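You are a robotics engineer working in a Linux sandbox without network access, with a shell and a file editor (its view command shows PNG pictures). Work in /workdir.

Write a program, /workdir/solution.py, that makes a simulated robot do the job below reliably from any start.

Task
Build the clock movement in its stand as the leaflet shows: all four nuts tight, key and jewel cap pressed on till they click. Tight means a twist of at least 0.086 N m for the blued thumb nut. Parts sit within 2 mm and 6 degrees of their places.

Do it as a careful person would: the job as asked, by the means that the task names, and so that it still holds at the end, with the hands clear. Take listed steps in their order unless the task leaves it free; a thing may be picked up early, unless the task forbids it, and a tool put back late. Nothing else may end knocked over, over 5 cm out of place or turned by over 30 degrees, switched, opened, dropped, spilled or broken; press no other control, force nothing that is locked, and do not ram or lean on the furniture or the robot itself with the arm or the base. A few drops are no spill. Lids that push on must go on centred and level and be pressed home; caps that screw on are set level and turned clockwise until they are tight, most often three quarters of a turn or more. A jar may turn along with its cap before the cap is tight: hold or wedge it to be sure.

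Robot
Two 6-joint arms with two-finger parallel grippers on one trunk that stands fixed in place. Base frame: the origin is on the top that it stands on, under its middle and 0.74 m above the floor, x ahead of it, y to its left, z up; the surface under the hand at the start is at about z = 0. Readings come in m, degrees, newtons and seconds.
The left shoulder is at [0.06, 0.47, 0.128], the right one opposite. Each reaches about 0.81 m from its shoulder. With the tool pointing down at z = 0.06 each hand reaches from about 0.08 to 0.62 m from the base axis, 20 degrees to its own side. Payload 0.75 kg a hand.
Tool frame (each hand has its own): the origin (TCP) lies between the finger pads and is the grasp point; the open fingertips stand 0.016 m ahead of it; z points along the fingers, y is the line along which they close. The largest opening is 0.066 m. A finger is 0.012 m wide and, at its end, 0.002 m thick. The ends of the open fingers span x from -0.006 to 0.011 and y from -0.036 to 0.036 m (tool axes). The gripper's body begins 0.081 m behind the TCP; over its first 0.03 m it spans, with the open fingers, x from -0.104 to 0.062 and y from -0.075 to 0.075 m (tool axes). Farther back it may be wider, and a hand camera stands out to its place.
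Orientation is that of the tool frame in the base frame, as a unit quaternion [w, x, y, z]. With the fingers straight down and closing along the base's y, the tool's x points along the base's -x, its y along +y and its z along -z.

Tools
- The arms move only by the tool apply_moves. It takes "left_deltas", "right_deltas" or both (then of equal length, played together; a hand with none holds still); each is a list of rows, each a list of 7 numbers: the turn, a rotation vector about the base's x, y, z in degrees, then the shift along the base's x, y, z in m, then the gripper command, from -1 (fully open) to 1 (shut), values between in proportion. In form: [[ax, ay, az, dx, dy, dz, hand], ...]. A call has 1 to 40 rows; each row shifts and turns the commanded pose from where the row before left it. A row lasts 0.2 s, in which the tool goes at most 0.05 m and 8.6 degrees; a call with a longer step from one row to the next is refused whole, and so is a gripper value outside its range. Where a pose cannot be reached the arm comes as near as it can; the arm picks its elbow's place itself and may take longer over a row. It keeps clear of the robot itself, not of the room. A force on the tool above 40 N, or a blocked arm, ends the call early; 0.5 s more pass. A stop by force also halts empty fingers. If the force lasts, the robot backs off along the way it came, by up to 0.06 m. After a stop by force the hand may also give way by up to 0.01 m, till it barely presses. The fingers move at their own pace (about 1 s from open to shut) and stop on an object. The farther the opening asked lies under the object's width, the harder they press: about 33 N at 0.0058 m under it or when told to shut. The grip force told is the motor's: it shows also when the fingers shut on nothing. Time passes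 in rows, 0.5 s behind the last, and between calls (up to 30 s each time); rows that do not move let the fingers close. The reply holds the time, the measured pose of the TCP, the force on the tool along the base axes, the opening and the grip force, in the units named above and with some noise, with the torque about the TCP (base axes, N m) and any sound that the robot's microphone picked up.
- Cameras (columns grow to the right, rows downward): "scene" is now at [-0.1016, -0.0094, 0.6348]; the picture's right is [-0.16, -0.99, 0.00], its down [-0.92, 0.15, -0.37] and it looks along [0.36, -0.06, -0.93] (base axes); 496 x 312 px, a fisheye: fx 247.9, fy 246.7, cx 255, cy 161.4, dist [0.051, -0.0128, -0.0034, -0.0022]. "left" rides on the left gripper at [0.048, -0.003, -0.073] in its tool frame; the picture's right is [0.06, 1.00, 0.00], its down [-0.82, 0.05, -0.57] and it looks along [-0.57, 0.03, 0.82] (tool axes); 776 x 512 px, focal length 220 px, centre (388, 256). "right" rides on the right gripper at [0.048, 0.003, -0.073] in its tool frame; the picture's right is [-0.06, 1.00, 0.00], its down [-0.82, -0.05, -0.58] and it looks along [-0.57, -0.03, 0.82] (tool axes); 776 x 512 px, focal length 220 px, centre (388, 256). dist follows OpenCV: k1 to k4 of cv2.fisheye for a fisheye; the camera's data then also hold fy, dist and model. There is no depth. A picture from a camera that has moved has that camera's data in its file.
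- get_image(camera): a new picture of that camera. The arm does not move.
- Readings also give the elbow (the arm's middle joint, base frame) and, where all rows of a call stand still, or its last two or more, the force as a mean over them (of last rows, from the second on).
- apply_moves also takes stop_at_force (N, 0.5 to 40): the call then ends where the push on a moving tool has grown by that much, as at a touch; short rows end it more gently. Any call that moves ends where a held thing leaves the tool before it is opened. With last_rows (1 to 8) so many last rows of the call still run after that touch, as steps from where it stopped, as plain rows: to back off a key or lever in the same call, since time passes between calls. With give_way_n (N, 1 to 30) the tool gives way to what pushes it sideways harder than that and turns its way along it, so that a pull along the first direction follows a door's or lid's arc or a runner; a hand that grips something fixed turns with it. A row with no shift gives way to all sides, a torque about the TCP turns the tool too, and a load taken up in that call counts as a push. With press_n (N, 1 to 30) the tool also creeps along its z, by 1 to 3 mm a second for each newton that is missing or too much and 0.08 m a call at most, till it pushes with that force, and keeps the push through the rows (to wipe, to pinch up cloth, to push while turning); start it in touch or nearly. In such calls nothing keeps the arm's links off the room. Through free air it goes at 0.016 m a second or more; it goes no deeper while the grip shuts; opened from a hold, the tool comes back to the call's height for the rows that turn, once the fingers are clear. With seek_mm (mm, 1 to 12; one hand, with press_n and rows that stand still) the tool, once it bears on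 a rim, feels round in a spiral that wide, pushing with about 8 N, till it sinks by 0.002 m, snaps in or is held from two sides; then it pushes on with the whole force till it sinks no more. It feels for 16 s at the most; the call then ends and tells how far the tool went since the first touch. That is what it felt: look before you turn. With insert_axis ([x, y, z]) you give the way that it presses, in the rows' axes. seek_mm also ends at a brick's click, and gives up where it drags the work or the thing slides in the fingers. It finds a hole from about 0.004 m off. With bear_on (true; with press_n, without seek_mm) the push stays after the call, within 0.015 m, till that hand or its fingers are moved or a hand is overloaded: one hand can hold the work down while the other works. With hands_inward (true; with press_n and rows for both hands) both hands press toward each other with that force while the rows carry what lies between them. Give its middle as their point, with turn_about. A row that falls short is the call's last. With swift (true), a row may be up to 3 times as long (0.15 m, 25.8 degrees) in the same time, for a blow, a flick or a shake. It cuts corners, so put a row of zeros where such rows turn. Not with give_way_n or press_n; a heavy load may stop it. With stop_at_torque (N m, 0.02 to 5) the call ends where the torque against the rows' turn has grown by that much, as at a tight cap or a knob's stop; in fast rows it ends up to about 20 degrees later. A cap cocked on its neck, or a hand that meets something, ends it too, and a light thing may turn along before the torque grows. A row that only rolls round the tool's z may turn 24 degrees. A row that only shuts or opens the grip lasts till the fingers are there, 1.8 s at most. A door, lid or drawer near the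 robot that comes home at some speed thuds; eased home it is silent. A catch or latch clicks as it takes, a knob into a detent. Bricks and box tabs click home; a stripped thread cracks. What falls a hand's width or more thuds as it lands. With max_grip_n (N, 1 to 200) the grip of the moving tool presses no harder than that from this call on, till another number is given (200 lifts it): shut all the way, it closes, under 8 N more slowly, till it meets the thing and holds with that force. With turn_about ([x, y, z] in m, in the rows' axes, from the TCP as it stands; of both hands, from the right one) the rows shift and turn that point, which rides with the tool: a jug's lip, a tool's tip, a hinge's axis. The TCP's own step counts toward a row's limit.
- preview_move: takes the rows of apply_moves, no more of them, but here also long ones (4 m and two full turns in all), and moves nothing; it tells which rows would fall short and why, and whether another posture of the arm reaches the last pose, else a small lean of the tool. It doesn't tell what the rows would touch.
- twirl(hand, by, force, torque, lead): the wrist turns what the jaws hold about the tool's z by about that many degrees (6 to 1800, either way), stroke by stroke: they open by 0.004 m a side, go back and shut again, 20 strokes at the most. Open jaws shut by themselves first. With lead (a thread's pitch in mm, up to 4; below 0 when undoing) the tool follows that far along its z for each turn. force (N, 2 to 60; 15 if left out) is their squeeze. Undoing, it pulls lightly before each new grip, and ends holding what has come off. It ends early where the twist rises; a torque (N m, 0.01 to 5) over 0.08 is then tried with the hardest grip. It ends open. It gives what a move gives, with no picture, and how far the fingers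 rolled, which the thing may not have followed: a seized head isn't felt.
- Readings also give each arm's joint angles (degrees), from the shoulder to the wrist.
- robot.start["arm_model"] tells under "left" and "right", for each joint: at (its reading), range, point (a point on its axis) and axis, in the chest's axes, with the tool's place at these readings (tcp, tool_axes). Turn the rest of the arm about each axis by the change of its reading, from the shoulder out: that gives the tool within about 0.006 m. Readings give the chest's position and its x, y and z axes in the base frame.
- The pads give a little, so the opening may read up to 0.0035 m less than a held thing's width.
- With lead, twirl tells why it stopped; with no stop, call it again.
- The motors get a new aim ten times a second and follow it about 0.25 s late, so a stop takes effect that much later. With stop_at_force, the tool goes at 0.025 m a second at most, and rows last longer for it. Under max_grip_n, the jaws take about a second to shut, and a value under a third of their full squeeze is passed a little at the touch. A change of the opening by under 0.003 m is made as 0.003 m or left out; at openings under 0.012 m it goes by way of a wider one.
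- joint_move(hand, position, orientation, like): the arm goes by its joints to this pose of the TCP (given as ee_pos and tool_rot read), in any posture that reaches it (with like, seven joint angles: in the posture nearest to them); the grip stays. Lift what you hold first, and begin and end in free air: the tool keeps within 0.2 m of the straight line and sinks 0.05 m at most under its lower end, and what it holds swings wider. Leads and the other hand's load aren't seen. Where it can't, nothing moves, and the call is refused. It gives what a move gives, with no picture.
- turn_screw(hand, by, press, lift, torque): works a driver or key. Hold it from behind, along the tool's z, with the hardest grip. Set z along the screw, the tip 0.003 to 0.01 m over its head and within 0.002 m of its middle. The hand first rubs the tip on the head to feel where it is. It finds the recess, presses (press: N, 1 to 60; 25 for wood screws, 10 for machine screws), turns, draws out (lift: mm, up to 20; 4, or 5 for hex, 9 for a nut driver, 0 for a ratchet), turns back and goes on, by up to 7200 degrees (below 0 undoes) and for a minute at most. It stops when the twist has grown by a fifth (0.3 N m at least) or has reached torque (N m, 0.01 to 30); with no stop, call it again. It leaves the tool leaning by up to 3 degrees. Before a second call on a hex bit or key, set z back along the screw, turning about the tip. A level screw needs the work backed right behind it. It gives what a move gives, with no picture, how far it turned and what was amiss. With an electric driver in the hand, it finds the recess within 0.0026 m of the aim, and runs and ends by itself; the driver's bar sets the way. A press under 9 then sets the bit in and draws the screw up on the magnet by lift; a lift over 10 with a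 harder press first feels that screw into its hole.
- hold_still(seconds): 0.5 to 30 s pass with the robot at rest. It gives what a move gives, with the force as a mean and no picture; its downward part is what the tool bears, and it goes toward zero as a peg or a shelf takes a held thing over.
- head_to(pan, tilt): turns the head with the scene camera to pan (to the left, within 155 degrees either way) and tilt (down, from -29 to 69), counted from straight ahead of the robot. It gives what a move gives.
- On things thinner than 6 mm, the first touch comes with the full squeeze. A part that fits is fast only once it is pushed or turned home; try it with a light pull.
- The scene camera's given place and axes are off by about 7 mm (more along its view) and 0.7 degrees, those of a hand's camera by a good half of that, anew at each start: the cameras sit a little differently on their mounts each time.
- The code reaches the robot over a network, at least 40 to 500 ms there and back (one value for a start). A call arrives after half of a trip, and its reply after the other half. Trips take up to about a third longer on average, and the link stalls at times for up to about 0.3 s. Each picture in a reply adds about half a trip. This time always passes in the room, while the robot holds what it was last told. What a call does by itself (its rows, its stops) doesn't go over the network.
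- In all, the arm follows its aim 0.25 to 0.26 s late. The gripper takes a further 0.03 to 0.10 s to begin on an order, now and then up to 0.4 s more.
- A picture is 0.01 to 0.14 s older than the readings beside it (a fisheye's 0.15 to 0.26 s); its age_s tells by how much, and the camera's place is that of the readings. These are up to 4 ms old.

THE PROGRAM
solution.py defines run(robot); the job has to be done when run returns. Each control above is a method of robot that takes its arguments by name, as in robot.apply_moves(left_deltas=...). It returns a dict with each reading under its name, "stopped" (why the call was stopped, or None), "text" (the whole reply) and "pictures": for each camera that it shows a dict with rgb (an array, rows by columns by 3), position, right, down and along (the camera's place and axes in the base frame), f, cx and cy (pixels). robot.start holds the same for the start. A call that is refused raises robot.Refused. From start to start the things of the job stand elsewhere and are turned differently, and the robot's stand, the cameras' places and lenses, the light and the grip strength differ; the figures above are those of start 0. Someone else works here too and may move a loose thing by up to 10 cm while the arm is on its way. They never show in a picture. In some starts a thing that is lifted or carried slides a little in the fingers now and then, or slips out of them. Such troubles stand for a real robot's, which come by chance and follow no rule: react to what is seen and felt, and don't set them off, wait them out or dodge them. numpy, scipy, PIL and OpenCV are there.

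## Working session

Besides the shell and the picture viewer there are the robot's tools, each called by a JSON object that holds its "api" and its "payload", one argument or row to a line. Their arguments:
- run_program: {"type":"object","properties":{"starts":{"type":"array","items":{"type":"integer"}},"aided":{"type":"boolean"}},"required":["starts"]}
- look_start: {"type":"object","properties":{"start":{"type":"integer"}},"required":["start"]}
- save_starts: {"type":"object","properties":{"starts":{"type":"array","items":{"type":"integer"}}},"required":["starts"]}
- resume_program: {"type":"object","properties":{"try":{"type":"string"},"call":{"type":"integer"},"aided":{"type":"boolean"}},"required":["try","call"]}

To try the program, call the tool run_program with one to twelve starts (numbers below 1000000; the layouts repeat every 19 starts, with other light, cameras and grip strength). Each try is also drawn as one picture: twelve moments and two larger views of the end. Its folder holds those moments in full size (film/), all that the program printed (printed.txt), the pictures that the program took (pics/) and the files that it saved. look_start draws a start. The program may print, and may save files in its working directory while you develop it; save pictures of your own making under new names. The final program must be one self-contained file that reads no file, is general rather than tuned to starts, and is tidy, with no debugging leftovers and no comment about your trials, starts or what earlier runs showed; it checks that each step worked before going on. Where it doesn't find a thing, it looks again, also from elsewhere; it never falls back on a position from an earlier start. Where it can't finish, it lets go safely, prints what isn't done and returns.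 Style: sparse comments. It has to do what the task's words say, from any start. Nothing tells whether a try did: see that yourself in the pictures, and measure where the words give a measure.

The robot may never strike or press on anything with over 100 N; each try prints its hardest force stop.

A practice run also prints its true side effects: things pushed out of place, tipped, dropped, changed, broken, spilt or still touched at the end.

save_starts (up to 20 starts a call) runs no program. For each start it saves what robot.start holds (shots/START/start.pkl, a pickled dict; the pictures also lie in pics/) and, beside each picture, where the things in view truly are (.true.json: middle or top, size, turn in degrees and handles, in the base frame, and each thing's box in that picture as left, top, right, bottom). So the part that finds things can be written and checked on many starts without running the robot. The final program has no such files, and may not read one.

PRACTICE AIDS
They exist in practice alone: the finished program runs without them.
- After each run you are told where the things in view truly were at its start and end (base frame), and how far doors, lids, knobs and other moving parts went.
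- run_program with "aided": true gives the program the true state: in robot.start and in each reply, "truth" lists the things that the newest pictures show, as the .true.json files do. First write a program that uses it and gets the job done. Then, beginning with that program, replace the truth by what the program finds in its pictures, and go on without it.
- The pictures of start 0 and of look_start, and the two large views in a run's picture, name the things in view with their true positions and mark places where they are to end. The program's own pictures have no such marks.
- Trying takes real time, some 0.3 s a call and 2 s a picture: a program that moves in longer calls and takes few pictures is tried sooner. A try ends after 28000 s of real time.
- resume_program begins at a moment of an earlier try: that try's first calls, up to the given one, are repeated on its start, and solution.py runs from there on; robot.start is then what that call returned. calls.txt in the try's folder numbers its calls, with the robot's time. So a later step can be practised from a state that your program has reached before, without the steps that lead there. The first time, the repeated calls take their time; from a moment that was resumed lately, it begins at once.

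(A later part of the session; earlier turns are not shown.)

```bash
cd /workdir; cat src/j_hand.py
```

```text
NUT_PITCH = 0.7
PINCH = TIP - [0, 0, 2.5]
PALLETS = np.array([-12.0, 0.0, 29.8])
PECKS = [(0, 0), (0, 0), (0.9, 0), (-0.9, 0), (0, 0.9), (0, -0.9), (1.6, 0), (-1.6, 0)]


def note(*words):
    print(*words)


class Hold:
    """A part in the fingers and its pose in the tool's frame."""

    def __init__(self, plan, part, view):
        self.plan, self.arm, self.part, self.kind, self.first_view = plan, plan.arm, part, part.kind, view
        held = inverse(self.arm.tool) @ part.pose
        # Shutting fingers square the part and bring it to their middle.
        axes = swing(held[:3, :3] @ plan.grasp.tool[:3, 1], (0, 1, 0)) @ held[:3, :3]
        self.pose = self.settled = pose(axes, apply(held, plan.grasp.point) * [1, 0, 1] - axes @ plan.grasp.point)
        self.score = 1.0

    @property
    def where(self):
        return self.arm.tool @ self.pose

    @property
    def firm(self):
        return self.arm.width > self.plan.grasp.width - 4.5

    @property
    def swivel(self):
        return angle_between(self.pose[:3, 2], self.plan.grasp.tool[2, :3])

    @property
    def grasp(self):
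        """The grasp as it has turned out."""
        actual = copy.copy(self.plan.grasp)
        actual.tool = inverse(self.pose)
        return actual

    def check(self):
        if not self.firm:
            self.part.pose = self.where
            raise Mishap(f"the {self.kind.name} is not in the fingers")

    def slides(self):
        """The likeliest slides for each shift across the line of sight, along which the camera tells little."""
        across, down = np.cross((0, 1, 0), unit(PINCH - self.arm.lens[:3, 3])), self.arm.tool[2, :3] * [-1, 0, -1]
        way = across + 2.5 * down * (down @ across)
        return np.array([way * shift / (way @ across) + (0, y, 0) for shift in np.arange(-12, 13) * 0.4 for y in (-0.6, 0, 0.6)])

    def follow(self, view):
        """Measures the part's pose in the fingers anew; it may have swivelled, spun or slid."""
        self.check()
        near, shape, slides = view.altered(self.arm.lens, view.blocked), self.kind.shape, self.slides()

        def refined(where, turns, shifts):
            carry = lever(PINCH - where[:3, 3])
            return fit(shape, [near], where, carry.T @ spread(turns, shifts) @ carry, reaches=(3, 2.5, 2, 1.5, 1.5))

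        turned = [pose(rot_y(lean), PINCH - rot_y(lean) @ PINCH) @ self.settled for lean in range(-42, 43, 3)]
        scores = np.array([scan(shape, [near], where, slides) for where in turned])
        in_place = scores[:, np.linalg.norm(slides, axis=1) < 0.9].max(1)
        tries = [(0, refined(self.settled, (0.7, 1, 1.5), 0.35))]
        tries += [(0.045, refined(turned[k], (1, 5, 4), 0.35)) for k in np.argsort(-in_place)[:3]]
        for k in {*np.argsort(-scores.max(1))[:4], 14}:
            slide = slides[scores[k].argmax()]
            tries.append((0.06 + 0.01 * norm(slide), refined(shifted(turned[k], slide), (2, 3, 3), 0.5)))
        usual = tries[0][1].seen + 1e-3
        doubt, found = max(tries, key=lambda pair: (pair[1].score - 0.3) * min(pair[1].seen / usual, 1.1) - pair[0])
        if self.kind in (ANCHOR, KEY):
            spun = [refined(found.pose @ pose(rot_z(spin)), (1, 2, 4), 0.35) for spin in range(-84, 85, 7)]
            best = max(spun, key=lambda other: (other.score - 0.35) * other.seen)
            if (best.score - 0.4) * best.seen > (found.score - 0.35) * found.seen:
                doubt, found = 1, best
        note('   follow', round(doubt, 3), round(found.score, 2), gap(found.pose, self.pose)[:3].round(1), (apply(found.pose @ inverse(self.pose), PINCH) - PINCH).round(1), np.round([f.score for _, f in tries], 2))
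        self.pose, self.score = found.pose, found.score
        if doubt:
            self.settled = found.pose

    def tool_for(self, where):
        """The tool's pose that puts the part there; a round part may be spun."""
        planned = where @ pose(rot_z(self.plan.spin))
        if self.kind.period:
            return planned @ inverse(self.pose)
        axes = (planned @ self.plan.grasp.tool @ self.pose)[:3, :3]
        return pose(swing(axes[:, 2], where[:3, 2]) @ axes, where[:3, 3]) @ inverse(self.pose)


class Descent:
    """Lowers a hand in small steps and tells from the motors' effort when it bears on something."""

    def __init__(self, arm):
        self.arm, self.free = arm, []

    @property
    def load(self):
        return self.arm.force[2] - np.median(self.free[-4:]) if self.free else 0.0

    def step(self, miss, down, gain=0.55, clear=False):
        step, before = np.r_[miss[:5] * gain, -down], self.arm.read[2, 3]
        n = int(max(abs(down) / 2, norm(step[3:]) / 8, norm(step[:3]) / 4)) + 1
        self.arm.rows([step / n] * n + [STILL])
        if clear and before - self.arm.read[2, 3] > 0.7:
            self.free.append(self.arm.force[2])

    def reach(self, target, aside=0.8, above=0.6, tries=12):
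        """Comes down on a pose from a little above it."""
        for attempt in range(tries):
            miss, play = gap(target, self.arm.tool), max(1, attempt / 6)
            height, centred = -miss[5], norm(miss[3:5]) < aside * play and norm(miss[:3]) < 1.2 * play
            if centred and height < above or self.load > 8:
                break
            down = 0 if height < above or height < 4 and norm(miss[3:5]) > 2 else min(0.6 * height + 0.4, 6)
            self.step(miss, down, clear=height > 3)
        return gap(target, self.arm.tool)

    def ease(self):
        if self.load > 3:
            self.step(STILL, -min(self.load, 10))


class Hands(Scout):
    """Taking parts, putting them on their pins, tightening and pressing."""

    hold, arm, catches, doubts = None, None, 0, 0

    def seat_pose(self, seat, plate=None):
        return (self.plate if plate is None else plate) @ pose(None, seat[:3])

    def sight(self, part, views, reach):
        """Finds a loose part again near where it was."""
        shape, offsets = part.kind.shape, lattice(reach, 0.8)
        start = shifted(part.pose, offsets[scan(shape, views, part.pose, offsets).argmax()])
        prior = spread((0.3, 0.3, 4), (10, 10, 1)) if part.tilt < 3 else spread(3, (10, 10, 2))
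        found = fit(shape, views, start, prior)
        note('   sight', round(found.score, 2), gap(found.pose, part.pose).round(1))
        bar = max(min(0.42, part.merit - 0.08) - 0.1 * (part.tilt > 30) - 0.06 * self.doubts, 0.2)
        if min(found.score, fit(shape, views[-1:], found.pose, prior, reaches=(1.5,)).score + 0.1) < bar:
            self.doubts += 1
            raise Mishap(f"the {part.kind.name} is not where it was")
        part.pose = found.pose
        flipped = overturned(part, views) if len(views) > 1 and not part.turned else None
        if flipped is not None:
            part.pose, part.turned = flipped, True
            raise Surprise(f"the {part.kind.name} lies the other way up")

    def take_hold(self, part, plan, seat=None):
        """Closes the fingers on a loose part, or on one that is on this seat's pin."""
        arm, grasp = plan.arm, plan.grasp
        part.pose = part.squared()
        clear = max(part.cloud()[:, 2].max(), PLATE_TOP + seat[3] if seat else 0) - apply(part.pose, grasp.point)[2]
        self.park(self.other(arm))
        arm.grip, views = -1.0, []
        if not self.travel(arm, shifted(part.pose @ grasp.tool, UP * (clear + 40))):
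            raise Mishap(f"the {part.kind.name} was not reached")
        for reach in (14, 2):
            views.append(self.look(arm))
            if seat:
                part.pose = self.locate_plate(views[-1]) @ inverse(self.plate) @ plan.source
            else:
                self.sight(part, views, reach)
            if reach > 2:
                arm.line(shifted(part.pose @ grasp.tool, UP * (clear + 10)), speed=8)
        target = part.pose @ grasp.tool
        arm.set_opening(plan.opening)
        descent = Descent(arm)
        descent.reach(shifted(target, UP * (clear + 2)), 1.5, 3)
        miss = descent.reach(target)
        for _ in range(2):
            if miss[5] > (1 if grasp.point[2] > 34 else 2.7):
                arm.lift(8)
                miss = descent.reach(target, tries=20)
        note('   reach', miss.round(1), round(descent.load, 1))
        if descent.load > 6 and miss[5] < -1:
            self.mark_obstacle(arm.tool, plan.opening)
        descent.ease()
        if norm(miss[3:5]) > 3 or miss[5] < (-3 if part.tilt < 30 else -4.5):
            raise Mishap(f"the fingers did not get down beside the {part.kind.name}")
        arm.set_opening(0)
        self.hold = Hold(plan, part, views[-1])
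        self.hold.check()
        return self.hold

    def mark_obstacle(self, tool, opening):
        """Notes that something stands under one of the fingertips, so that the next grip goes elsewhere."""
        fingers = finger_points(round(opening))
        stamp(self.ground, apply(tool, fingers[fingers[:, 2] > 11]) + UP)

    def pick(self, part, plan):
        hold, arm = self.take_hold(part, plan), plan.arm
        self.parts.remove(part)
        start, on_board = arm.tool, self.layout.level(part.middle) > 0
        arm.lift(26 if on_board else 50)
        view, swept = self.look(arm), np.vstack([part.cloud(), apply(hold.where, part.kind.cloud)])
        if on_board and hold.firm and board_raised(hold.first_view, view, swept):
            self.unhook(hold, start)
            raise Surprise(f"the {part.kind.name} was caught on a peg")
        hold.follow(view)
        return hold

    def unhook(self, hold, start):
        """Puts back a part that has taken its board along, and maps the bench anew."""
        Descent(hold.arm).reach(start, 1.5, 1.0)
        if self.catches:
            self.pry(hold, (-1) ** self.catches)
        self.catches += 1
        self.let_go(hold)
        self.survey([hold.kind, *(part.kind for part in self.parts)], self.catches, (), FAIR)
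        # The peg may have been under a finger, so the next grip goes elsewhere.
        for side in (1, -1):
            stamp(self.ground, lattice(2, 1) + apply(start, TIP + [0, side * (hold.plan.grasp.width / 2 + 4), 0]) + UP * 7)

    def pry(self, hold, side):
        """Levers a part off a peg by rolling the hand over one fingertip, which holds the board down."""
        arm = hold.arm
        pivot, hinge = TIP + [0, side * arm.width / 2, 0], 2 * side * unit(np.cross(UP, arm.tool[:3, 1]))
        for _ in range(10):
            shift = np.radians(np.cross(hinge, arm.tool[:3, :3] @ -pivot)) + UP * np.clip((arm.force[2] - 14) / 6, -1, 2)
            if not arm.rows([np.r_[hinge, shift], STILL]) or not hold.firm:
                break

    def set_down(self, hold, where):
        arm = hold.arm
        self.hover(hold, hold.tool_for(shifted(where, UP * 45)))
        hold.follow(self.look(arm))
        descent = Descent(arm)
        for height in (20, 4):
            descent.reach(hold.tool_for(shifted(where, UP * height)), 1.5, 1.5)
        self.lower(hold, shifted(where, UP * -4), descent, 3)
        self.let_go(hold)
        if hold.part.tilt < 8:
            self.parts.append(hold.part)
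        else:
            self.search([hold.kind], hold.part.middle)

    def locate_plate(self, view):
        plate = self.learn_from(view)
        if plate is None:
            raise Mishap("the plate was not seen")
        return plate

    def aim(self, hold):
        """Measures the held part and, if it shows, the plate in one picture."""
        view = self.look(hold.arm)
        hold.follow(view)
        return self.learn_from(view.without(apply(hold.where, hold.kind.cloud)))

    def hover(self, hold, tool):
        hang = apply(tool, TIP)[2] - apply(tool @ hold.pose, hold.kind.cloud)[:, 2].min()
        if not self.travel(hold.arm, tool, CARRY, 26 + max(hang, 0), 28):
            hold.check()
            raise Mishap("the way was not free")

    def thread(self, hold, seat):
        """Pecks at the pin's top until the part has gone over it; returns the seat as it is seen from here."""
        arm, rise, plate = hold.arm, seat[3] - seat[2], None
        over = hold.tool_for(shifted(self.seat_pose(seat), UP * (rise + 22)))
        self.calibration.commit(0.7)
        if hold.plan.blind:
            for tool in standoffs(arm, over):
                if plate is None:
                    self.hover(hold, tool)
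                    plate = self.aim(hold)
            if plate is None:
                raise Mishap("the plate was not seen")
            arm.go(shifted(over, UP * 15), over, speed=12)
        else:
            self.hover(hold, over)
        for offset in PECKS:
            descent = Descent(arm)
            for height in (8, 3):
                seen = self.aim(hold)
                plate = plate if seen is None or hold.plan.blind else seen
                if plate is None:
                    raise Mishap("the plate was not seen")
                goal = shifted(self.seat_pose(seat, plate), rot_z(heading(arm.tool[:3, 0])) @ [*offset, 0])
                miss = descent.reach(hold.tool_for(goal @ pose(None, UP * (rise + height))), 1.0, 1.5)
            if norm(miss[3:5]) > 5 or hold.score < 0.25:
                raise Mishap(f"the {hold.kind.name} cannot be aimed at its pin")
            for play in np.linspace(0.8, 1.6, 24):
                hold.check()
                depth = rise - (inverse(goal) @ hold.where)[2, 3]
                miss = gap(hold.tool_for(goal @ pose(None, UP * (rise - depth))), arm.tool)
                note('   peck', round(depth, 1), miss.round(1), round(descent.load, 1))
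                if depth > hold.kind.entry:
                    return goal, descent
                if descent.load > 7:
                    break
                descent.step(miss, 1.6 * (norm(miss[3:5]) < play or depth > 0.5), 0.5, depth < -2)
            arm.lift(depth + 12, 15)
        raise Mishap(f"the {hold.kind.name} did not go on its pin")

    def lower(self, hold, goal, descent, stride=7):
        """Lowers the part till it bears; returns how far it still stands above its seat."""
        heights = [np.inf, (inverse(goal) @ hold.where)[2, 3]]
        for _ in range(20):
            note('   lower', (inverse(goal) @ hold.where)[:3, 3].round(1), round(descent.load, 1), hold.arm.force)
            if descent.load > (7 if heights[-2] - heights[-1] < 0.8 else 15) or heights[-1] < 0.3:
                break
            descent.step(STILL, np.clip(heights[-1], 2, stride))
            heights.append((inverse(goal) @ hold.where)[2, 3])
        descent.ease()
        return heights[-1]

    def put_on(self, hold, seat):
        for _ in range(3):
            goal, descent = self.thread(hold, seat)
            # The key must not snap on before its turn has been checked.
            short = LOOSE[KEY] if hold.kind is KEY else hold.plan.short
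            height = self.lower(hold, shifted(goal, UP * short), descent)
            depth = seat[3] - seat[2] - short - height
            hold.check()
            if height < 6.5 or hold.kind is ANCHOR and depth > 9:
                return self.let_go(hold)
            hold.arm.lift(depth + 15, 10)
        raise Mishap(f"the {hold.kind.name} does not go down its pin")

    def let_go(self, hold):
        arm = hold.arm
        hold.part.pose, self.hold = hold.where, None
        arm.set_opening(hold.plan.release)
        back = shifted(arm.tool, UP * 10 - 18 * arm.tool[:3, 2])
        arm.go(shifted(arm.tool, UP * 10), back, arm.raised(back, back[2, 3] + 22), speed=7, within=15)
        arm.set_opening(66)

    def inspect(self, arm, kind, seat, highest=17):
        """The part on its pin as (height above its seat, turn) from where the hand is, or None if it is not seen there."""
        view, others = self.look(arm), assembly(step for step in self.done if step != (kind, seat))
        goal, fits = self.seat_pose(seat, self.locate_plate(view)), []
        for height in np.arange(0, min(seat[3] - seat[2], highest), 2.0):
            shape = kind.shape.joined(others, -np.array(seat[:3]) - UP * height)
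            spins = range(0, kind.period, 6) if kind in (ANCHOR, KEY) else [0]
            starts = [goal @ pose(rot_z(spin), UP * height) for spin in spins]
            for start in sorted(starts, key=lambda where: -scan(shape, [view], where, np.zeros((1, 3)))[0])[:2]:
                fits.append(fit(shape, [view], start, spread((1, 1, 6), (0.3, 0.3, 1.5)), reaches=(2.5, 2, 1.5, 1.5)))
        scores = [found.score * min(1, found.seen / 0.25) for found in fits]
        found = fits[np.argmax(scores)]
        miss = gap(inverse(goal) @ found.pose, np.eye(4))
        note('   inspect', round(found.score, 2), round(found.seen, 2), miss.round(1), np.round(sorted(f.score for f in fits)[::-1][:12:2], 2))
        if max(scores) < 0.34 or miss[5] < -2 and kind is not NUT:
            return None
        return miss[5], wrap(miss[2], kind.period) if kind.period else 0.0

    def approach(self, seat, point, headings):
        """Brings the best placed hand upright over a point of a seat; returns the arm, its axes and the seat as it sees it."""
        tools = [self.seat_pose(seat) @ pose(hand_axes(yaw), point) for yaw in headings]
        options = [(strain(arm, tool), arm, tool) for arm in self.arms for tool in tools]
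        _, arm, tool = min((option for option in options if option[0] is not None), key=lambda option: option[0], default=[None] * 3)
        if arm is None:
            raise Unfinished("the movement is out of reach")
        self.park(self.other(arm))
        arm.grip, self.arm = -1.0, arm
        self.travel(arm, arm.raised(tool, tool[2, 3] + 35))
        self.calibration.commit(0.7)
        return arm, tool[:3, :3], self.seat_pose(seat, self.locate_plate(self.look(arm)))

    def square_anchor(self):
        """Shuts the fingers gently on the pallets until the anchor lies in the line of the wheels; returns its turn."""
        seat, aside, askew = ANCHOR.seats[0], 0.0, 0.0
        for attempt in range(5):
            arm, axes, goal = self.approach(seat, PALLETS + UP * 20, (0, 180))
            _, askew = self.inspect(arm, ANCHOR, seat, 1) or (0, askew)
            if abs(askew) < 2.5 + 0.4 * attempt or attempt == 4:
                return askew
            aside -= 0.7 * np.radians(askew) * PALLETS[0] * (attempt > 0)
            tool = pose(axes, apply(goal, PALLETS + (0, np.clip(aside, -2, 2), 0)) - axes @ TIP)
            arm.set_opening(44)
            descent = Descent(arm)
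            descent.reach(shifted(tool, UP * 14), 1.5, 3)
            miss = descent.reach(tool, 0.4, tries=20)
            arm.set_opening(29.5)
            note('   square', round(askew, 1), round(aside, 2), miss.round(1), gap(tool, arm.tool).round(1), arm.width)
            arm.set_opening(44)
            arm.lift(40)

    def tighten(self, seat, height):
        """Runs a nut down stroke by stroke; True once the twist has risen."""
        arm, axes, goal = self.approach(seat, UP * (height + 21), range(0, 360, 10))
        arm.set_opening(30)
        descent = Descent(arm)
        descent.reach(pose(axes, apply(goal, UP * (height + 37))), 1.5, 3)
        arm.true_axis(np.array([140, 0, -140]) * arm.side)
        upright = pose(swing(arm.tool[:3, 2], -goal[:3, 2]) @ arm.tool[:3, :3], apply(goal, UP * (height + 23)))
        descent.reach(upright)
        twists = [0.0]
        for _ in range(16):
            point = apply(goal, UP * (max(height, 0) + 21))
            turned = self.stroke(arm, point, 70 if height > 1.6 else 20)
            height -= turned / 360 * NUT_PITCH
            twists.append(self.twist(arm, point) if turned < 280 else 0.0)
            done = twists[-1] > 0.17 or min(twists[-2:]) > 0.125
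            if done or height < -2.5:
                break
        arm.centre(point, 1.5, 3)
        arm.lift(45)
        arm.set_opening(66)
        return done

    def stroke(self, arm, point, step):
        """Turns a nut clockwise until the wrist's range ends or the nut holds back, and rolls back open."""
        arm.centre(point)
        arm.centre(point, 1.5, 2.5)
        arm.set_opening(0)
        turned, width = 0, arm.width
        while turned < 280:
            before = arm.tool[:3, 3]
            free = arm.roll(step, stop_at_torque=0.12)
            walked = norm((arm.tool[:3, 3] - before)[:2])
            if not free or arm.torque[2] > 0.13 or arm.width < width - 1.2 or walked > 1.6 + step / 70:
                break
            turned += step
        note('   stroke', turned, (arm.tool[:3, 3] - point).round(1), arm.width, arm.torque[2], arm.stopped)
        arm.set_opening(30)
        arm.centre(point, 1.5, 3)
        arm.roll(-140 - arm.side * arm.q[5])
        return turned

    def twist(self, arm, point):
        """Turns on slowly with the hardest grip and tells how hard the nut resists, in N m."""
        arm.centre(point, 0.5)
        arm.set_opening(0)
        twists, width = [0.0], arm.width
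        for _ in range(14):
            arm.rows([np.r_[arm.axis * 3, 0, 0, 0]] + [STILL] * 3)
            twists.append(arm.torque[2])
            if np.mean(twists[-2:]) > 0.18 or arm.width < width - 1.4:
                break
        note('   twists', np.array(twists), arm.width, width)
        arm.set_opening(30)
        return max(np.convolve(twists, [0.5, 0.5]))

    def press(self, kind, seat, height):
        """Presses a part with the shut fingertips until it clicks."""
        crown = UP * (height + kind.crown)
        arm, axes, goal = self.approach(seat, crown + UP * TIP[2], (90, 270) if kind.period else kind.headings)
        arm.set_opening(0)
        tool = pose(axes, apply(goal, crown) - axes @ TIP)
        descent = Descent(arm)
        descent.reach(shifted(tool, UP * 14), 1.5, 3)
        descent.reach(shifted(tool, UP * 1), 0.6)
        for _ in range(16):
            descent.step(gap(tool, arm.tool), 4, 0.3)
            heard = self.clicked
            note('   press', gap(arm.tool, tool).round(1), round(descent.load, 1), arm.force, heard, arm.stopped)
            if heard or arm.stopped or arm.force[2] > 32:
                break
        arm.lift(45)
        arm.set_opening(66)
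```

```bash
cd /workdir; cat src/k_job.py
```

```text
SQUAT, AWKWARD = 21, 6.0


class Job(Hands):
    """The assembly, step by step, with a check after each."""

    def __init__(self, robot):
        super().__init__(robot)
        self.todo = [(kind, seat) for kind in ORDER for seat in kind.seats]
        self.surveys, self.misses, self.failed, self.flaws = 0, 0, [], []
        self.arm, self.part = self.arms[0], None

    def build(self):
        self.find_all(self.calibrate())
        while self.todo:
            kind, seat = self.todo[0]
            if kind is BALANCE:
                with contextlib.suppress(Mishap):
                    if abs(self.square_anchor()) > 6:
                        self.flaws.append("the pallet anchor is askew")
            self.install(kind, seat)
            self.done.append(self.todo.pop(0))
            self.works, self.built = np.vstack([self.works, kind.cloud + seat[:3]]), assembly(self.done)

    def find_all(self, views=(), bar=FAIR):
        self.survey([kind for kind, _ in self.todo], self.surveys, views, bar)
        self.surveys += 1

    def install(self, kind, seat):
        self.failed, self.sounds, self.doubts = [], "", 0
        placed, lost, upset = False, None, False
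        for _ in range(22):
            try:
                if upset:
                    placed, lost = self.recover(kind, seat, placed)
                    upset = False
                if not placed:
                    self.ensure_known(kind, lost)
                    lost = None
                    placed = self.bring(kind, seat)
                if placed and self.secure(kind, seat):
                    return
            except Mishap as mishap:
                print(f"Trying again: {mishap}.")
                upset = not isinstance(mishap, Surprise)
        raise Unfinished(f"the {kind.name} could not be fitted")

    def ensure_known(self, kind, lost):
        """Looks for a lost part where it was last, and for a missing one all over the bench."""
        if lost is not None:
            self.search([kind], lost)
        for bar in (FAIR, FAIR - 0.05, FAIR - 0.1):
            if any(part.kind is kind for part in self.parts):
                return
            self.find_all(bar=bar)
            for part in self.parts:
                part.dropped = part.kind is kind and lost is not None
        if not any(part.kind is kind for part in self.parts):
            raise Unfinished(f"the {kind.name} was not found")

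    def bring(self, kind, seat):
        """Puts a part on its pin and returns True, or only moves it to where it is better to get at."""
        part, plan, direct = self.choose(kind, seat)
        if plan is None or self.misses > 3:
            self.misses = 0
            self.drag(part)
            return False
        note(kind.name, 'at', part.middle.round(), 'tilt', round(part.tilt), plan.arm.name, plan.grasp.yaw, plan.grasp.pitch, 'cost', round(plan.cost, 1), 'direct' if direct else ('RELAY', plan.goal[:3, 3].round(), round(angle_between(plan.goal[:3, 2], UP))))
        self.part, self.arm = part, plan.arm
        self.failed.append((plan.arm, plan.grasp.pitch))
        self.misses += 1
        hold = self.pick(part, plan)
        self.misses = 0
        if not self.still_fits(hold):
            anew = direct and self.seatings(kind, seat, [(plan.arm, hold.grasp, (0, 0))], Room(self.heights()))
            if not anew:
                self.put_aside(hold, seat)
                return False
            hold.plan = anew[0]
        if direct:
            self.put_on(hold, seat)
            return True
        self.set_down(hold, plan.goal)
        self.failed.pop()
        return False

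    def still_fits(self, hold):
        """Whether the plan's end can be reached with the part as it has come to sit in the fingers."""
        low, high = (hold.tool_for(shifted(hold.plan.goal, UP * rise)) for rise in (2, 60))
        if any(joints_for(hold.arm.side, tool, 594) is None for tool in (low, high)):
            return False
        return hold.swivel < 5 or Room(self.heights()).headroom(low) > 3

    def options(self, part, room, pitches=PITCHES):
        cloud = part.cloud()
        foot = cloud[cloud[:, 2].argmin()]
        sunk = UP * np.clip(self.layout.level(foot + lattice(4, 4)).min() - foot[2] + 1.5 * (part.tilt > 30), 0, 5)
        source = Site(shifted(part.squared(), sunk), room, 60, cloud + sunk, part.kind is ANCHOR and part.tilt < 10)
        grips = part.kind.grips + UNDERSIDE_GRIPS.get(part.kind, []) * (pitches is UNDERHAND)
        options = [(arm, grasp, (take[0] + 3 * self.failed.count((arm, grasp.pitch)), *take[1:]))
                   for arm, grasp, take in takes(self.arms, part.kind, source, grips, pitches)]
        return sorted(options, key=lambda option: option[1].cost + option[2][0])

    def seat_site(self, kind, seat, room):
        return Site(shifted(self.seat_pose(seat), UP * 2 * bool(kind.crown)), room, 70)

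    def direct(self, part, seat, room):
        """The best plan straight to the seat; a squat part is only brought there with the hand near upright."""
        pitches = [pitch for pitch in PITCHES if -40 < pitch < 50 or part.kind.height > SQUAT]
        return self.seatings(part.kind, seat, self.options(part, room, pitches), room)

    def seatings(self, kind, seat, options, room):
        found = plans(options, self.seat_site(kind, seat, room), kind.spins)
        if kind in LOOSE and all(plan.cost > AWKWARD for plan in found):
            # The pin holds it upright at any turn, which is put right afterwards.
            for plan in plans(options[:60], Site(shifted(self.seat_pose(seat), UP * LOOSE[kind]), room, 60), range(0, 360, 15)):
                plan.cost, plan.short = plan.cost + 4, LOOSE[kind]
                found.append(plan)
        return sorted((plan for plan in found if plan.sees_plate(seat[3] - seat[2] + 22 - plan.short)), key=lambda plan: plan.cost)[:1]

    def choose(self, kind, seat):
        """The part and plan for this seat; the plan may lead to a stop on the way."""
        parts = sorted((part for part in self.parts if part.kind is kind), key=lambda part: part.tilt)
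        for ground in (self.ground, self.layout.bare()):
            rooms = {part: Room(self.heights(part, ground)) for part in parts}
            ways = [(plan.cost, part, plan, True) for part in parts for plan in self.direct(part, seat, rooms[part])]
            for part, room in rooms.items():
                if all(cost > AWKWARD for cost, *_ in ways):
                    options = self.options(part, room) + self.options(part, room, UNDERHAND)
                    ways += [(cost + 2, part, plan, False) for cost, plan in self.relays(part, seat, options, room)]
                    ways = ways or [(99, part, plan, False) for plan in self.rightings(part, options, room)]
            if ways:
                return min(ways, key=lambda way: way[0])[1:]
        return parts[0], None, False

    def drag(self, part):
        """Draws a part that cannot be gripped toward the open mat with the shut fingertips."""
        cloud, room = part.cloud(), Room(self.heights(part, self.layout.bare()))
        crown = cloud[np.argmax(cloud[:, 2] - np.hypot(*(cloud - part.middle)[:, :2].T))]
        tools = [pose(axes, crown - axes @ TIP) for axes in itertools.starmap(hand_axes, itertools.product(range(0, 360, 30), PITCHES))]
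        costs = [(strain(arm, tool, 50), room.crowding(tool, 0, 0), 4 * tool[2, 2], arm, tool) for arm in self.arms for tool in tools]
        costs, spots = [cost for cost in costs if None not in cost[:2]], self.free_spots(part, part.middle)
        if not costs or not spots:
            raise Unfinished(f"the {part.kind.name} cannot be got at")
        *_, arm, tool = min(costs, key=lambda cost: sum(cost[:3]))
        note('drag', part.kind.name, crown.round(), round(part.tilt), '->', spots[0], arm.name, tool[:3, 2].round(1))
        self.part, self.arm = part, arm
        self.park(self.other(arm))
        arm.grip = 1.0
        self.travel(arm, shifted(tool, UP * 50))
        descent = Descent(arm)
        for height in (15, 3, -3):
            descent.reach(shifted(tool, UP * height), 1.2, 1.5)
        arm.line(shifted(arm.tool, 35 * unit((spots[0] - crown) * [1, 1, 0])), speed=4)
        arm.lift(55)
        arm.set_opening(66)
        self.parts.remove(part)
        self.search([part.kind], part.middle)

    def free_spots(self, part, near):
        """Places on the bare mat with room for a part and the fingers, the handiest first."""
        room = cv2.distanceTransform(np.uint8(self.heights(part) < 1), cv2.DIST_L2, 5)
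        spots = lattice(330, 20) + [self.plate[0, 3] - 40, self.plate[1, 3] / 2, 0]
        spots = spots[spots[:, 0] > 90]
        space = room[cells(spots)] - part.kind.radius
        cost = np.linalg.norm((spots - near)[:, :2], axis=1) + 8 * np.maximum(55 - space, 0)
        chosen = []
        for spot in spots[np.argsort(cost)][space[np.argsort(cost)] > 3]:
            if all(norm(spot - other) > 50 for other in chosen):
                chosen.append(spot)
        return chosen[:8]

    def stops(self, kind, options, spot, room):
        """The best plan for each attitude in which a part can be left lying on a spot."""
        for way in [np.eye(3)] + resting_ways(kind)[:int(kind.height > SQUAT)]:
            tilt = angle_between(way[:, 2], UP)
            for yaw in range(0, 360, 30) if kind.period or tilt > 5 else [0]:
                where = laid(kind, rot_z(yaw) @ way, spot, 0)
                for plan in plans(options, Site(where, room, 60), kind.spins if kind.period or tilt < 5 else (0, 180))[:1]:
                    plan.cost += tilt / 20 + 6 * (kind is ANCHOR and tilt < 5)
                    yield plan

    def relays(self, part, seat, options, room):
        """Plans that leave the part on a spot from which it can go to its seat, with the cost of both legs."""
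        found = []
        for spot in self.free_spots(part, np.array([self.plate[0, 3] - 60, 0, 0])) if options else []:
            for first in sorted(self.stops(part.kind, options, spot, room), key=lambda plan: plan.cost)[:12]:
                for second in self.direct(Part(part.kind, first.goal), seat, room):
                    risky = part.kind is KEY and first.goal[2, 2] < 0.5 and not self.direct(tipped(KEY, first.goal, spot), seat, room)
                    found.append((first.cost + second.cost + 6 * risky, first))
            if len(found) > 5:
                break
        return found

    def rightings(self, part, options, room):
        spots = self.free_spots(part, np.array([self.plate[0, 3] - 60, part.middle[1] / 2, 0]))[:4]
        return next(filter(None, (righting_plans(options, part.kind, room, spot) for spot in spots)), [])[:1]

    def examine(self, kind, seat):
        """Like inspect, from other sides too if need be."""
        state = self.inspect(self.arm, kind, seat)
        for swivel in (0, 50, -50):
            if state is None:
                state = self.inspect(self.face_plate(self.seat_pose(seat)[:3, 3], swivel), kind, seat)
        return state

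    def face_plate(self, point, swivel):
        above = self.headroom()
        for arm in sorted(self.arms, key=lambda arm: arm.side * point[1]):
            tool = self.viewpoint(arm, point, 150, swivel, above)
            if tool is not None:
                self.park(self.other(arm))
                self.travel(arm, tool)
                self.arm = arm
                break
        return self.arm

    def secure(self, kind, seat):
        """Checks the part on its pin and does what it still needs; True once it is home."""
        tight = False
        if kind is KEY:
            self.approach(seat, UP * 40, kind.headings)
        for _ in range(7):
            state = self.examine(kind, seat)
            if state is None:
                raise Mishap(f"the {kind.name} is not on its pin")
            height, askew = state
            if kind is NUT:
                if tight and height < 2.2:
                    return True
                tight = self.tighten(seat, height)
            elif kind is ANCHOR and height < 1.5 and abs(askew) < 25:
                self.square_anchor()
                return True
            elif kind.crown and self.clicked and height < 2:
                if abs(askew) > 6:
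                    self.flaws.append(f"the {kind.name} is askew")
                return True
            elif abs(askew) > 3 or height > 1.8 and not kind.crown:
                self.adjust(kind, seat, height, askew)
            elif kind.crown:
                self.press(kind, seat, height)
            else:
                return True
        if height > 3:
            raise Unfinished(f"the {kind.name} does not go home")
        self.flaws.append(f"a {kind.name} may not be home")
        return True

    def adjust(self, kind, seat, height, askew):
        """Takes hold of a part on its pin again, turns it true and works it down."""
        part, room = Part(kind, self.seat_pose(seat) @ pose(rot_z(askew), UP * height)), Room(self.heights())
        angles, pivot = np.linspace(0, -askew, int(abs(askew) / 12) + 2), part.pose[:3, 3]

        def turned(tool, angle):
            return pose(rot_z(angle), pivot - rot_z(angle) @ pivot) @ tool

        found = [plan for plan in plans(self.options(part, room), self.seat_site(kind, seat, room), [0])
                 if all(strain(plan.arm, turned(part.pose @ plan.grasp.tool, angle), 20) is not None for angle in angles)]
        if not found:
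            raise Unfinished(f"the {kind.name} cannot be set right")
        plan = found[0]
        plan.source, self.arm = part.squared(), plan.arm
        hold = self.take_hold(part, plan, seat)
        arm, descent, start = plan.arm, Descent(plan.arm), plan.arm.tool
        loose, stuck = kind in LOOSE, height > 1.8 and kind not in LOOSE
        aloft = shifted(start, UP * max(LOOSE[kind] + 3 - height, 0)) if loose else start
        if loose:
            arm.centre(aloft[:3, 3], 1.0, 1.0)
        for angle in (5, -5, -askew) if stuck else (*angles[1:], -askew):
            for _ in range(2):
                miss = gap(turned(aloft, angle), arm.tool)
                descent.step(miss, -0.8 * miss[5] if loose else 0.6 * height * (stuck and arm.force[2] < 15), 0.8)
        note('   adjust', round(height, 1), round(askew, 1), plan.grasp.pitch, gap(arm.tool, turned(start, -askew)).round(1))
        if loose:
            descent.reach(shifted(turned(start, -askew), UP * (3.5 - height)), 1.5, 1.5)
        self.let_go(hold)

    def recover(self, kind, seat, placed):
        """Frees the hand and takes stock: whether the part is on its pin, and else where it was lost."""
        arm, hold, part = self.arm, self.hold, self.part
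        if hold and hold.firm and not placed:
            arm.lift(40)
            self.put_aside(hold, seat)
            lost = None
        else:
            self.hold = None
            arm.set_opening(min(arm.width + 14, 66))
            arm.lift(55)
            arm.set_opening(66)
            lost = part.middle
            if part in self.parts:
                self.parts.remove(part)
        if lost is None or inside_stand(self.plate, lost, 40):
            self.calibration.commit(3)
            if self.learn_from(self.look(self.face_plate(self.plate[:3, 3], 0))) is None:
                self.calibration.commit(40)
                self.find_plate(self.arm, [self.plate])
                self.calibration.commit()
            if lost is not None and self.examine(kind, seat):
                return True, None
        return False, lost

    def put_aside(self, hold, seat=None):
        """Sets a held part down, if possible where it can be taken well for this seat."""
        room, options = Room(self.heights()), [(hold.arm, hold.grasp, (0, 0))]
        ways = self.relays(hold.part, seat, options, room) if seat else []
        for spot in self.free_spots(hold.part, hold.arm.tool[:3, 3]):
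            ways = ways or [(plan.cost, plan) for plan in list(self.stops(hold.kind, options, spot, room)) or righting_plans(options, hold.kind, room, spot)]
        if not ways:
            raise Unfinished("there is no free place")
        hold.plan = min(ways, key=lambda way: way[0])[1]
        self.set_down(hold, hold.plan.goal)

    def withdraw(self):
        """Leaves nothing in the fingers and takes the hands away."""
        if self.hold and self.hold.firm:
            with contextlib.suppress(Mishap, Unfinished):
                self.put_aside(self.hold)
        for arm in self.arms:
            arm.set_opening(min(arm.width + 14, 66))
            self.park(arm)


def tipped(kind, where, spot):
    """A lying part that has rocked over onto its top end."""
    return Part(kind, laid(kind, swing(where[:3, 2], where[:3, 2] - 0.27 * UP) @ where[:3, :3], spot, 0))


def inside_stand(plate, point, margin):
    return (np.abs(apply(inverse(plate), point)[:2]) < np.array([88, 50]) + margin).all()


def run(robot):
    job = Job(robot)
    try:
        job.build()
        print(f"The movement is built, but {' and '.join(job.flaws)}." if job.flaws else "The movement is built.")
    except (Unfinished, Mishap, robot.Refused, ValueError, cv2.error) as problem:
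        print(f"Stopped: {problem}. Not done: {', '.join(kind.name for kind, _ in job.todo)}.")
        note(__import__('traceback').format_exc())
    job.withdraw()
```

```bash
cd /workdir; cat src/c_arm.py; python dev/story.py 043_start133 'anchor' 70 | cut -c1-220
```

```text
JOINT_LOW = np.array([-170, -100, 8, -170, 8, -170])
JOINT_HIGH = np.array([170, 66, 172, 170, 122, 170])
LENS = {side: pose(Rotation.from_matrix([[-0.06 * side, -0.8163, -0.5745], [0.9982, -0.049 * side, -0.0344 * side],
                                         [0, -0.5755, 0.8178]]).as_matrix(), (47.8, 2.87 * side, -73.1))
        for side in (1, -1)}


def shoulder(side):
    return np.array([60.0, -470.0 * side, 128.0])


def chain(side, q):
    """The tool's pose for six joint angles, with each joint's axis and a point on it."""
    top = shoulder(side)
    base = rot_z(side * q[0])
    upper = base @ rot_y(q[1])
    elbow = top + upper @ [60, 0, 300]
    fore = upper @ rot_y(q[2] - 90)
    wrist = elbow + fore[:, 0] * 300
    rolled = fore @ rot_x(side * q[3])
    hand = rolled @ rot_y(q[4]) @ rot_x(side * q[5])
    axes = np.array([side * UP, base[:, 1], base[:, 1], side * fore[:, 0], rolled[:, 1], side * hand[:, 0]])
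    tool = pose(np.c_[-hand[:, 2], hand[:, 1], hand[:, 0]], wrist + 200 * hand[:, 0])
    return tool, axes, np.array([top, top, elbow, wrist, wrist, wrist])


def forward(side, q):
    return chain(side, q)[0]


def joints_for(side, tool, longest=598.0):
    """Joint angles that reach a tool pose with the elbow up, or None."""
    x, y, z = tool[:3, 3] - 200 * tool[:3, 2] - shoulder(side)
    out, upper = np.hypot(x, y), np.hypot(60, 300)
    span = np.hypot(out, z)
    if not 190 < span < longest:
        return None
    rise = np.arctan2(z, out) + np.arccos((upper ** 2 + span ** 2 - 300 ** 2) / (2 * upper * span))
    dip = np.degrees(np.arctan2(upper * np.sin(rise) - z, out - upper * np.cos(rise)))
    swivel, lean = heading((x, y)), np.degrees(np.arctan2(300, 60) - rise)
    hand = (rot_z(swivel) @ rot_y(dip)).T @ np.c_[tool[:3, 2], tool[:3, 1], -tool[:3, 0]]
    q = np.array([side * swivel, lean, dip + 90 - lean, side * heading((-hand[2, 0], hand[1, 0])),
                  np.degrees(np.arccos(np.clip(hand[0, 0], -1, 1))), side * heading((hand[0, 2], hand[0, 1]))])
    return q if np.all((q > JOINT_LOW) & (q < JOINT_HIGH)) else None


def hand_axes(yaw, pitch=0.0, roll=0.0):
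    """Tool axes with the fingers leaning by pitch toward the heading yaw and the camera behind them."""
    return rot_z(yaw) @ rot_y(-pitch) @ rot_x(roll) @ DOWN


class Arm:
    """One arm, moved and read in calibrated coordinates (mm, degrees)."""

    def __init__(self, robot, name, on_reply):
        self.robot, self.name, self.on_reply = robot, name, on_reply
        self.side = 1 if name == "right" else -1
        self.errors = np.zeros(12)
        self.grip, self.bias, self.looks = -1.0, np.zeros(3), 0
        self.take(robot.start)
        self.axis = -UP

    def take(self, reply):
        w, x, y, z = reply[self.name + "_tool_rot"]
        self.read = pose(Rotation.from_quat([x, y, z, w]).as_matrix(), np.array(reply[self.name + "_ee_pos"]) * 1000)
        self.q = np.delete(reply[self.name + "_joint angles"], 2).astype(float)
        self.width = reply[self.name + "_width"] * 1000
        self.force = np.array(reply[self.name + "_force"])
        self.torque = np.array(reply[self.name + "_torque"])
        self.stopped, self.text = reply.get("stopped"), reply.get("text", "")

    def correction(self, q):
        return forward(self.side, q + self.errors[:6]) @ inverse(forward(self.side, q))

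    @property
    def mount_error(self):
        return pose(turn(self.errors[6:9]), self.errors[9:])

    @property
    def lens(self):
        return LENS[self.side] @ self.mount_error

    @property
    def tool(self):
        return self.correction(self.q) @ shifted(self.read, self.bias)

    def place(self, view):
        view.pose = self.correction(view.q) @ view.read @ self.mount_error
        return view

    def as_read(self, target):
        q = joints_for(self.side, target, 605)
        return shifted(inverse(self.correction(self.q if q is None else q - self.errors[:6])) @ target, -self.bias)

    def call(self, control, **arguments):
        self.on_reply(getattr(self.robot, control)(**arguments))

    def rows(self, steps, **options):
        for first in range(0, len(steps), 40):
            rows = [[*map(float, s[:3]), *(float(v) / 1000 for v in s[3:]), self.grip] for s in steps[first:first + 40]]
            self.call("apply_moves", **{self.name + "_deltas": rows}, **options)
            for step in steps[first:first + 40]:
                self.axis = turn(step[:3]) @ self.axis
            if self.stopped or angle_between(self.axis, self.read[:3, 2]) > 6:
                self.axis = self.read[:3, 2]
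            if self.stopped:
                return False
        return True

    def steps_through(self, targets, speed=30.0, turning=8.0):
        steps, last = [], self.read
        for target in map(self.as_read, targets):
            step = gap(target, last)
            n = int(max(norm(step[:3]) / turning, norm(step[3:]) / speed)) + 1
            steps += [step / n] * n
            last = target
        return steps

    def line(self, *targets, speed=30.0, rest=0, **options):
        return self.rows(self.steps_through(targets, speed) + [np.zeros(6)] * rest, **options)

    def go(self, *targets, speed=30.0, within=7.0):
        """Follows the targets and makes up for the slack that the joints have on the way."""
        free = self.line(*targets, speed=speed)
        for _ in range(2):
            if free and norm(gap(targets[-1], self.tool)[3:]) > within:
                free = self.line(targets[-1], speed=min(speed, 10))
        return free and norm(gap(targets[-1], self.tool)[3:]) < 25

    def lift(self, height, speed=8.0):
        return self.go(self.raised(self.tool, self.tool[2, 3] + height), speed=speed, within=max(height / 3, 4))

    def arc(self, begin, end):
        """Poses along a joint-space path that sinks no lower than its lower end."""
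        first, last = (joints_for(self.side, tool, 605) for tool in (begin, end))
        if last is None:
            return [end]
        first = self.q + self.errors[:6] if first is None else first
        n, floor = int(np.abs(last - first).max() / 4) + 1, min(begin[2, 3], end[2, 3])
        path = [forward(self.side, first + (last - first) * (k + 1) / n) for k in range(n)]
        return [self.raised(tool, floor) for tool in path]

    def raised(self, tool, level):
        """The pose lifted to at least this level, leaning outward as far as the reach demands."""
        if tool[2, 3] >= level:
            return tool
        hinge = unit(np.cross(tool[:3, 3] - shoulder(self.side), UP))
        for lean in range(0, 45, 3):
            lifted = nudged(tool, np.r_[hinge * lean, 0, 0, level - tool[2, 3]])
            if joints_for(self.side, lifted, 588) is not None:
                return lifted
        return shifted(tool, UP * (level - tool[2, 3]))

    def roll(self, angle, pace=22.0, **options):
        """Turns about the commanded tool axis, so that only the last joint moves."""
        n = int(abs(angle) / pace) + 1
        return self.rows([np.r_[self.axis * angle / n, 0, 0, 0]] * n, **options)

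    def true_axis(self, angles):
        """Rolls through these joint angles and learns the commanded axis from the tool's wobble."""
        seen = []
        for angle in angles:
            self.roll(self.side * (angle - self.q[5]))
            seen.append(self.read[:3, :3])
        terms = np.vstack([np.c_[np.eye(2), axes[:2, :2]] for axes in seen])
        wobble = np.linalg.lstsq(terms, np.concatenate([axes[:2, 2] for axes in seen]), rcond=None)[0][2:]
        self.axis = unit(self.axis + seen[-1][:, :2] @ wobble)

    def centre(self, point, aside=0.7, level=1.6):
        for _ in range(10):
            miss = point - self.tool[:3, 3]
            if norm(miss[:2]) < aside and abs(miss[2]) < level:
                break
            self.rows([np.r_[0, 0, 0, miss * [0.6, 0.6, 0.9]], np.zeros(6)])

    def set_opening(self, width, **options):
        self.grip = float(np.clip(1 - width / 33, -1, 1))
        self.rows([np.zeros(6)], **options)

    def look(self):
        view = View(self.robot.get_image(camera=self.name)["pictures"][self.name])
        return self.adopt(view)

    def adopt(self, view):
        view.arm, view.q, view.width = self, self.q, self.width
        view.mask_fingers(self.lens, self.width)
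        self.looks += 1
        told = (view.read @ inverse(LENS[self.side]))[:3, 3] - self.read[:3, 3]
        self.bias = self.bias + (told - self.bias) / min(self.looks, 4)
        return self.place(view)
101p anchor [247 265 27] t0 l 270/-22 c5.1 D s.62 s.67 z-0.5/0.0 !is not on its pin. id0<|> id0<|> id0<|> id11<[134 -272 6] t0 .48 [447 -61 22] t0 .43 [232 341 6] t87 .3|[447 -62 23] t0 .54 [231 341 6] t87 .49> id0<|> id
```

```bash
cd /workdir; grep -n "pallet anchor at" runs/043_start133/notes.txt | head; awk '/pallet anchor at/{f=1} f{print; n++} n>45{exit}' runs/043_start133/notes.txt | cut -c1-200; echo; awk '/pallet anchor at/{f=1} f{print; n++} n>25{exit}' runs/043_start149/notes.txt | cut -c1-200
```

```text
126:[608s 101p 381m] pallet anchor at [247. 265.  27.] tilt 0 left 270 -22 cost 5.1 direct
[608s 101p 381m] pallet anchor at [247. 265.  27.] tilt 0 left 270 -22 cost 5.1 direct
[611s 102p 384m]    sight 0.62 [-0.   0.  -0.2 -0.8 -0.8  0.5]
[613s 103p 386m]    sight 0.67 [-0.  -0.   0.8 -0.1  0.3  0.8]
[614s 103p 391m]    reach [ 0.   0.1 -0.4 -0.  -0.7 -0.5] 0.0
[616s 104p 394m]    raised 0
[617s 104p 394m]    follow 0 0.61 [-0.4  0.1 -0.5] [ 0.1  0.1 -0.1] [0.61 0.61 0.6  0.61 0.61 0.62 0.61 0.61]
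[620s 105p 396m]    follow 1 0.29 [ 33.3 -10.1 -60. ] [-0.3 -0.2 -0.1] [0.19 0.23 0.24 0.24 0.23 0.24 0.23 0.23 0.2 ]
[629s 106p 409m]    follow 1 0.62 [-38.5   0.1  63.2] [-0.2  0.2 -0.1] [0.69 0.73 0.73 0.71 0.71 0.7  0.74 0.73 0.71]
[634s 106p 417m]    peck -2.9 [-0.1  0.1  0.   0.6  0.8  0. ] 6.7
[635s 106p 418m]    peck -2.7 [-0.2  0.1 -0.   0.4  0.8  0. ] 6.0
[636s 106p 419m]    peck -1.8 [ 0.  -0.1 -0.3 -1.1  0.1 -0. ] 3.6
[636s 106p 420m]    peck 0.4 [ 0.  -0.2 -0.2 -1.   0.1 -0. ] 4.4
[637s 106p 421m]    peck 2.9 [-0.2 -0.3 -0.3 -0.7 -0.5 -0. ] 3.2
[637s 106p 422m]    peck 3.6 [-0.2  0.1 -0.4 -1.6 -1.4  0. ] 2.4
[637s 106p 422m]    lower [-1.6  1.7 54.1] 2.4 [  3.1 -13.4   1.5]
[638s 106p 423m]    lower [-1.7  1.1 45.9] 2.8 [  3.  -15.1   1.9]
[639s 106p 424m]    lower [-1.3  1.1 41.1] 3.6 [  2.4 -10.3   2.6]
[640s 106p 425m]    lower [-1.5  2.  35.2] 4.0 [ 1.2 -9.   3. ]
[642s 106p 426m]    lower [-2.1  2.7 29.3] 3.6 [ 2.3 -7.9  2.7]
[643s 106p 427m]    lower [-2.4  4.4 25.7] 5.4 [ 1.2 -2.6  4.4]
[645s 106p 428m]    lower [-1.8  5.3 20.6] 6.8 [ 1.6 -4.3  5.8]
[647s 106p 429m]    lower [-1.   6.1 16.4] 7.0 [ 1.6 -2.4  6.1]
[649s 106p 430m]    lower [-1.3  6.3  8.8] 6.8 [ 1.9 -2.4  5.9]
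[651s 106p 431m]    lower [-1.2  6.5  3. ] 7.4 [ 1.5 -2.3  6.5]
[652s 106p 432m]    lower [-0.9  7.   2.2] 10.4 [ 1.  -2.9  9.5]
[658s 107p 438m]    inspect 0.17 0.65 [  0.1  -1.  -17.1  -0.2   0.   11.5] [0.17 0.17 0.17 0.17 0.17 0.16]
[663s 108p 442m]    inspect 0.26 0.72 [  0.2   0.1 -15.2   0.   -0.1  13.5] [0.26 0.26 0.23 0.23 0.22 0.21]
[667s 109p 444m]    inspect 0.29 0.72 [ -0.4  -0.3 -37.5  -0.   -0.1  17.3] [0.29 0.29 0.29 0.26 0.25 0.24]
[671s 110p 446m]    inspect 0.29 0.69 [ 0.4 -0.2  9.3 -0.1  0.  14.6] [0.29 0.28 0.27 0.2  0.19 0.18]
[671s 110p 446m] PRINT Trying again: the pallet anchor is not on its pin.
[676s 112p 452m]    inspect 0.41 0.07 [ 0.1 -0.  -0.8 -0.  -0.  15.8] [0.47 0.46 0.24 0.23 0.2  0.16]
[679s 113p 454m]    inspect 0.25 0.71 [  0.8  -0.3 -14.9   0.    0.   12.4] [0.25 0.25 0.24 0.23 0.22 0.21]
[682s 114p 456m]    inspect 0.29 0.71 [  0.1   0.1 -39.6  -0.1  -0.1  17.6] [0.29 0.29 0.27 0.27 0.25 0.24]
[687s 115p 458m]    inspect 0.3 0.69 [ 0.7 -0.1 11.3 -0.1 -0.1 16.1] [0.3  0.29 0.29 0.23 0.19 0.18]
[715s 127p 484m] identify 17 0 [] -> []
[733s 133p 497m] identify 12 0 [] -> []
[750s 139p 510m] identify 8 0 [] -> []
[986s 185p 604m] identify 37 11 [('jewel cap', array([ 134., -272.,    6.]), 0, np.float64(0.48)), ('cross bridge', array([447., -61.,  22.]), 0, np.float64(0.43)), ('winding key', array([232., 341., 
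[1004s 188p 611m] identify 31 0 [] -> []
[1065s 196p 629m] identify 31 0 [('jewel cap', array([ 134., -272.,    6.]), 0, np.float64(0.35))] -> [('jewel cap', array([ 134., -272.,    3.]), 5, np.float64(0.45))]
[1205s 239p 717m] identify 33 13 [('winding key', array([232., 342.,   6.]), 87, np.float64(0.4))] -> [('winding key', array([231., 341.,   6.]), 87, np.float64(0.47))]
[1231s 245p 730m] identify 26 0 [] -> []
[1251s 250p 741m] identify 24 0 [] -> []
[1404s 291p 825m] identify 33 12 [('cross bridge', array([447., -61.,  22.]), 0, np.float64(0.48))] -> [('winding key', array([232., 341.,   7.]), 89, np.float64(0.63)), ('cross bridge', array([447., 
[1432s 297p 840m] identify 27 0 [] -> []
[1450s 303p 853m] identify 25 0 [] -> []

[632s 93p 378m] pallet anchor at [478.  96.  19.] tilt 1 left 120 -35 cost 8.9 direct
[640s 94p 381m]    sight 0.68 [ 0.  -0.   0.1 -0.7  0.1  0.6]
[641s 95p 383m]    sight 0.65 [ 0.  -0.   0.5  0.  -0.1  0.8]
[644s 95p 388m]    reach [-0.2 -0.   0.1  0.7  0.3  0.6] -0.5
[649s 96p 392m]    follow 0 0.72 [ 0.6  0.9 -5.2] [0.2 0.3 0.2] [0.72 0.73 0.72 0.73 0.74 0.72 0.72 0.71 0.69]
[660s 97p 395m]    follow 0 0.59 [0.1 0.2 0.3] [-0.1 -0.   0. ] [0.59 0.62 0.6  0.6  0.62 0.6  0.59 0.57 0.52]
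[664s 98p 397m]    follow 0.045 0.7 [0.2 6.2 0.7] [ 0.2 -0.  -0.1] [0.62 0.7  0.7  0.7  0.68 0.71 0.69 0.68 0.66]
[672s 99p 404m]    follow 0 0.65 [ 0.  -0.2  0.3] [-0.1  0.   0.1] [0.65 0.65 0.65 0.65 0.67 0.66 0.65 0.65]
[674s 99p 406m]    peck 13.3 [-0.6 -0.5 -0.2  0.2 -0.5 -0.1] 0.5
[674s 99p 406m]    lower [-0.9 -0.7 29.4] 0.5 [ 3.5 -7.2 -2. ]
[675s 99p 407m]    lower [-1.   0.8 23.6] -0.8 [ 4.  -6.1 -3.4]
[677s 99p 408m]    lower [-0.8  2.6 16.8] 5.4 [ 12.8 -28.9   2.9]
[679s 99p 409m]    lower [-0.2  2.9 16.7] 4.4 [  6.8 -17.    1.9]
[681s 99p 410m]    lower [ 1.4  3.8 16.3] 9.0 [ 10.1 -21.6   6.4]
[687s 100p 415m]    inspect 0.18 0.66 [  0.6  -0.2 -79.4  -0.   -0.    7.7] [0.18 0.17 0.17 0.17 0.17 0.16]
[694s 101p 420m]    inspect 0.2 0.73 [ 0.2 -0.3 84.2 -0.  -0.1 16.3] [0.2  0.2  0.18 0.15 0.15 0.14]
[698s 102p 422m]    inspect 0.2 0.69 [   0.1   -0.5 -111.5   -0.     0.1   10.2] [0.2  0.2  0.19 0.18 0.17 0.16]
[704s 103p 424m]    inspect 0.18 0.72 [ -0.8  -0.9 -78.9  -0.    0.2   7.1] [0.18 0.18 0.16 0.15 0.14 0.13]
[704s 103p 424m] PRINT Trying again: the pallet anchor is not on its pin.
[710s 105p 430m]    inspect 0.07 0.1 [ 0.3 -0.1 10.9 -0.  -0.   3.7] [0.07 0.07 0.01 0.   0.   0.  ]
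[712s 106p 432m]    inspect 0.2 0.71 [-0.2 -0.5 74.6 -0.1 -0.1 16.7] [0.2  0.19 0.16 0.16 0.16 0.16]
[716s 107p 434m]    inspect 0.2 0.72 [  -0.2    0.9 -105.7    0.    -0.1   16.1] [0.2  0.18 0.16 0.15 0.14 0.13]
[721s 108p 436m]    inspect 0.2 0.71 [ 0.2 -0.2 36.2 -0.  -0.1 13.3] [0.2  0.2  0.19 0.19 0.17 0.17]
[779s 116p 452m] identify 10 0 [('pallet anchor', array([ 285., -250.,   15.]), 86, np.float64(0.33))] -> [('pallet anchor', array([ 286., -252.,   13.]), 89, np.float64(0.38))]
[785s 116p 452m] pallet anchor at [ 286. -252.   13.] tilt 89 right 330 55 cost 13.3 direct
[794s 117p 454m]    sight 0.38 [-1.   0.7 -1.2  1.5 -1.1  0.2]
```

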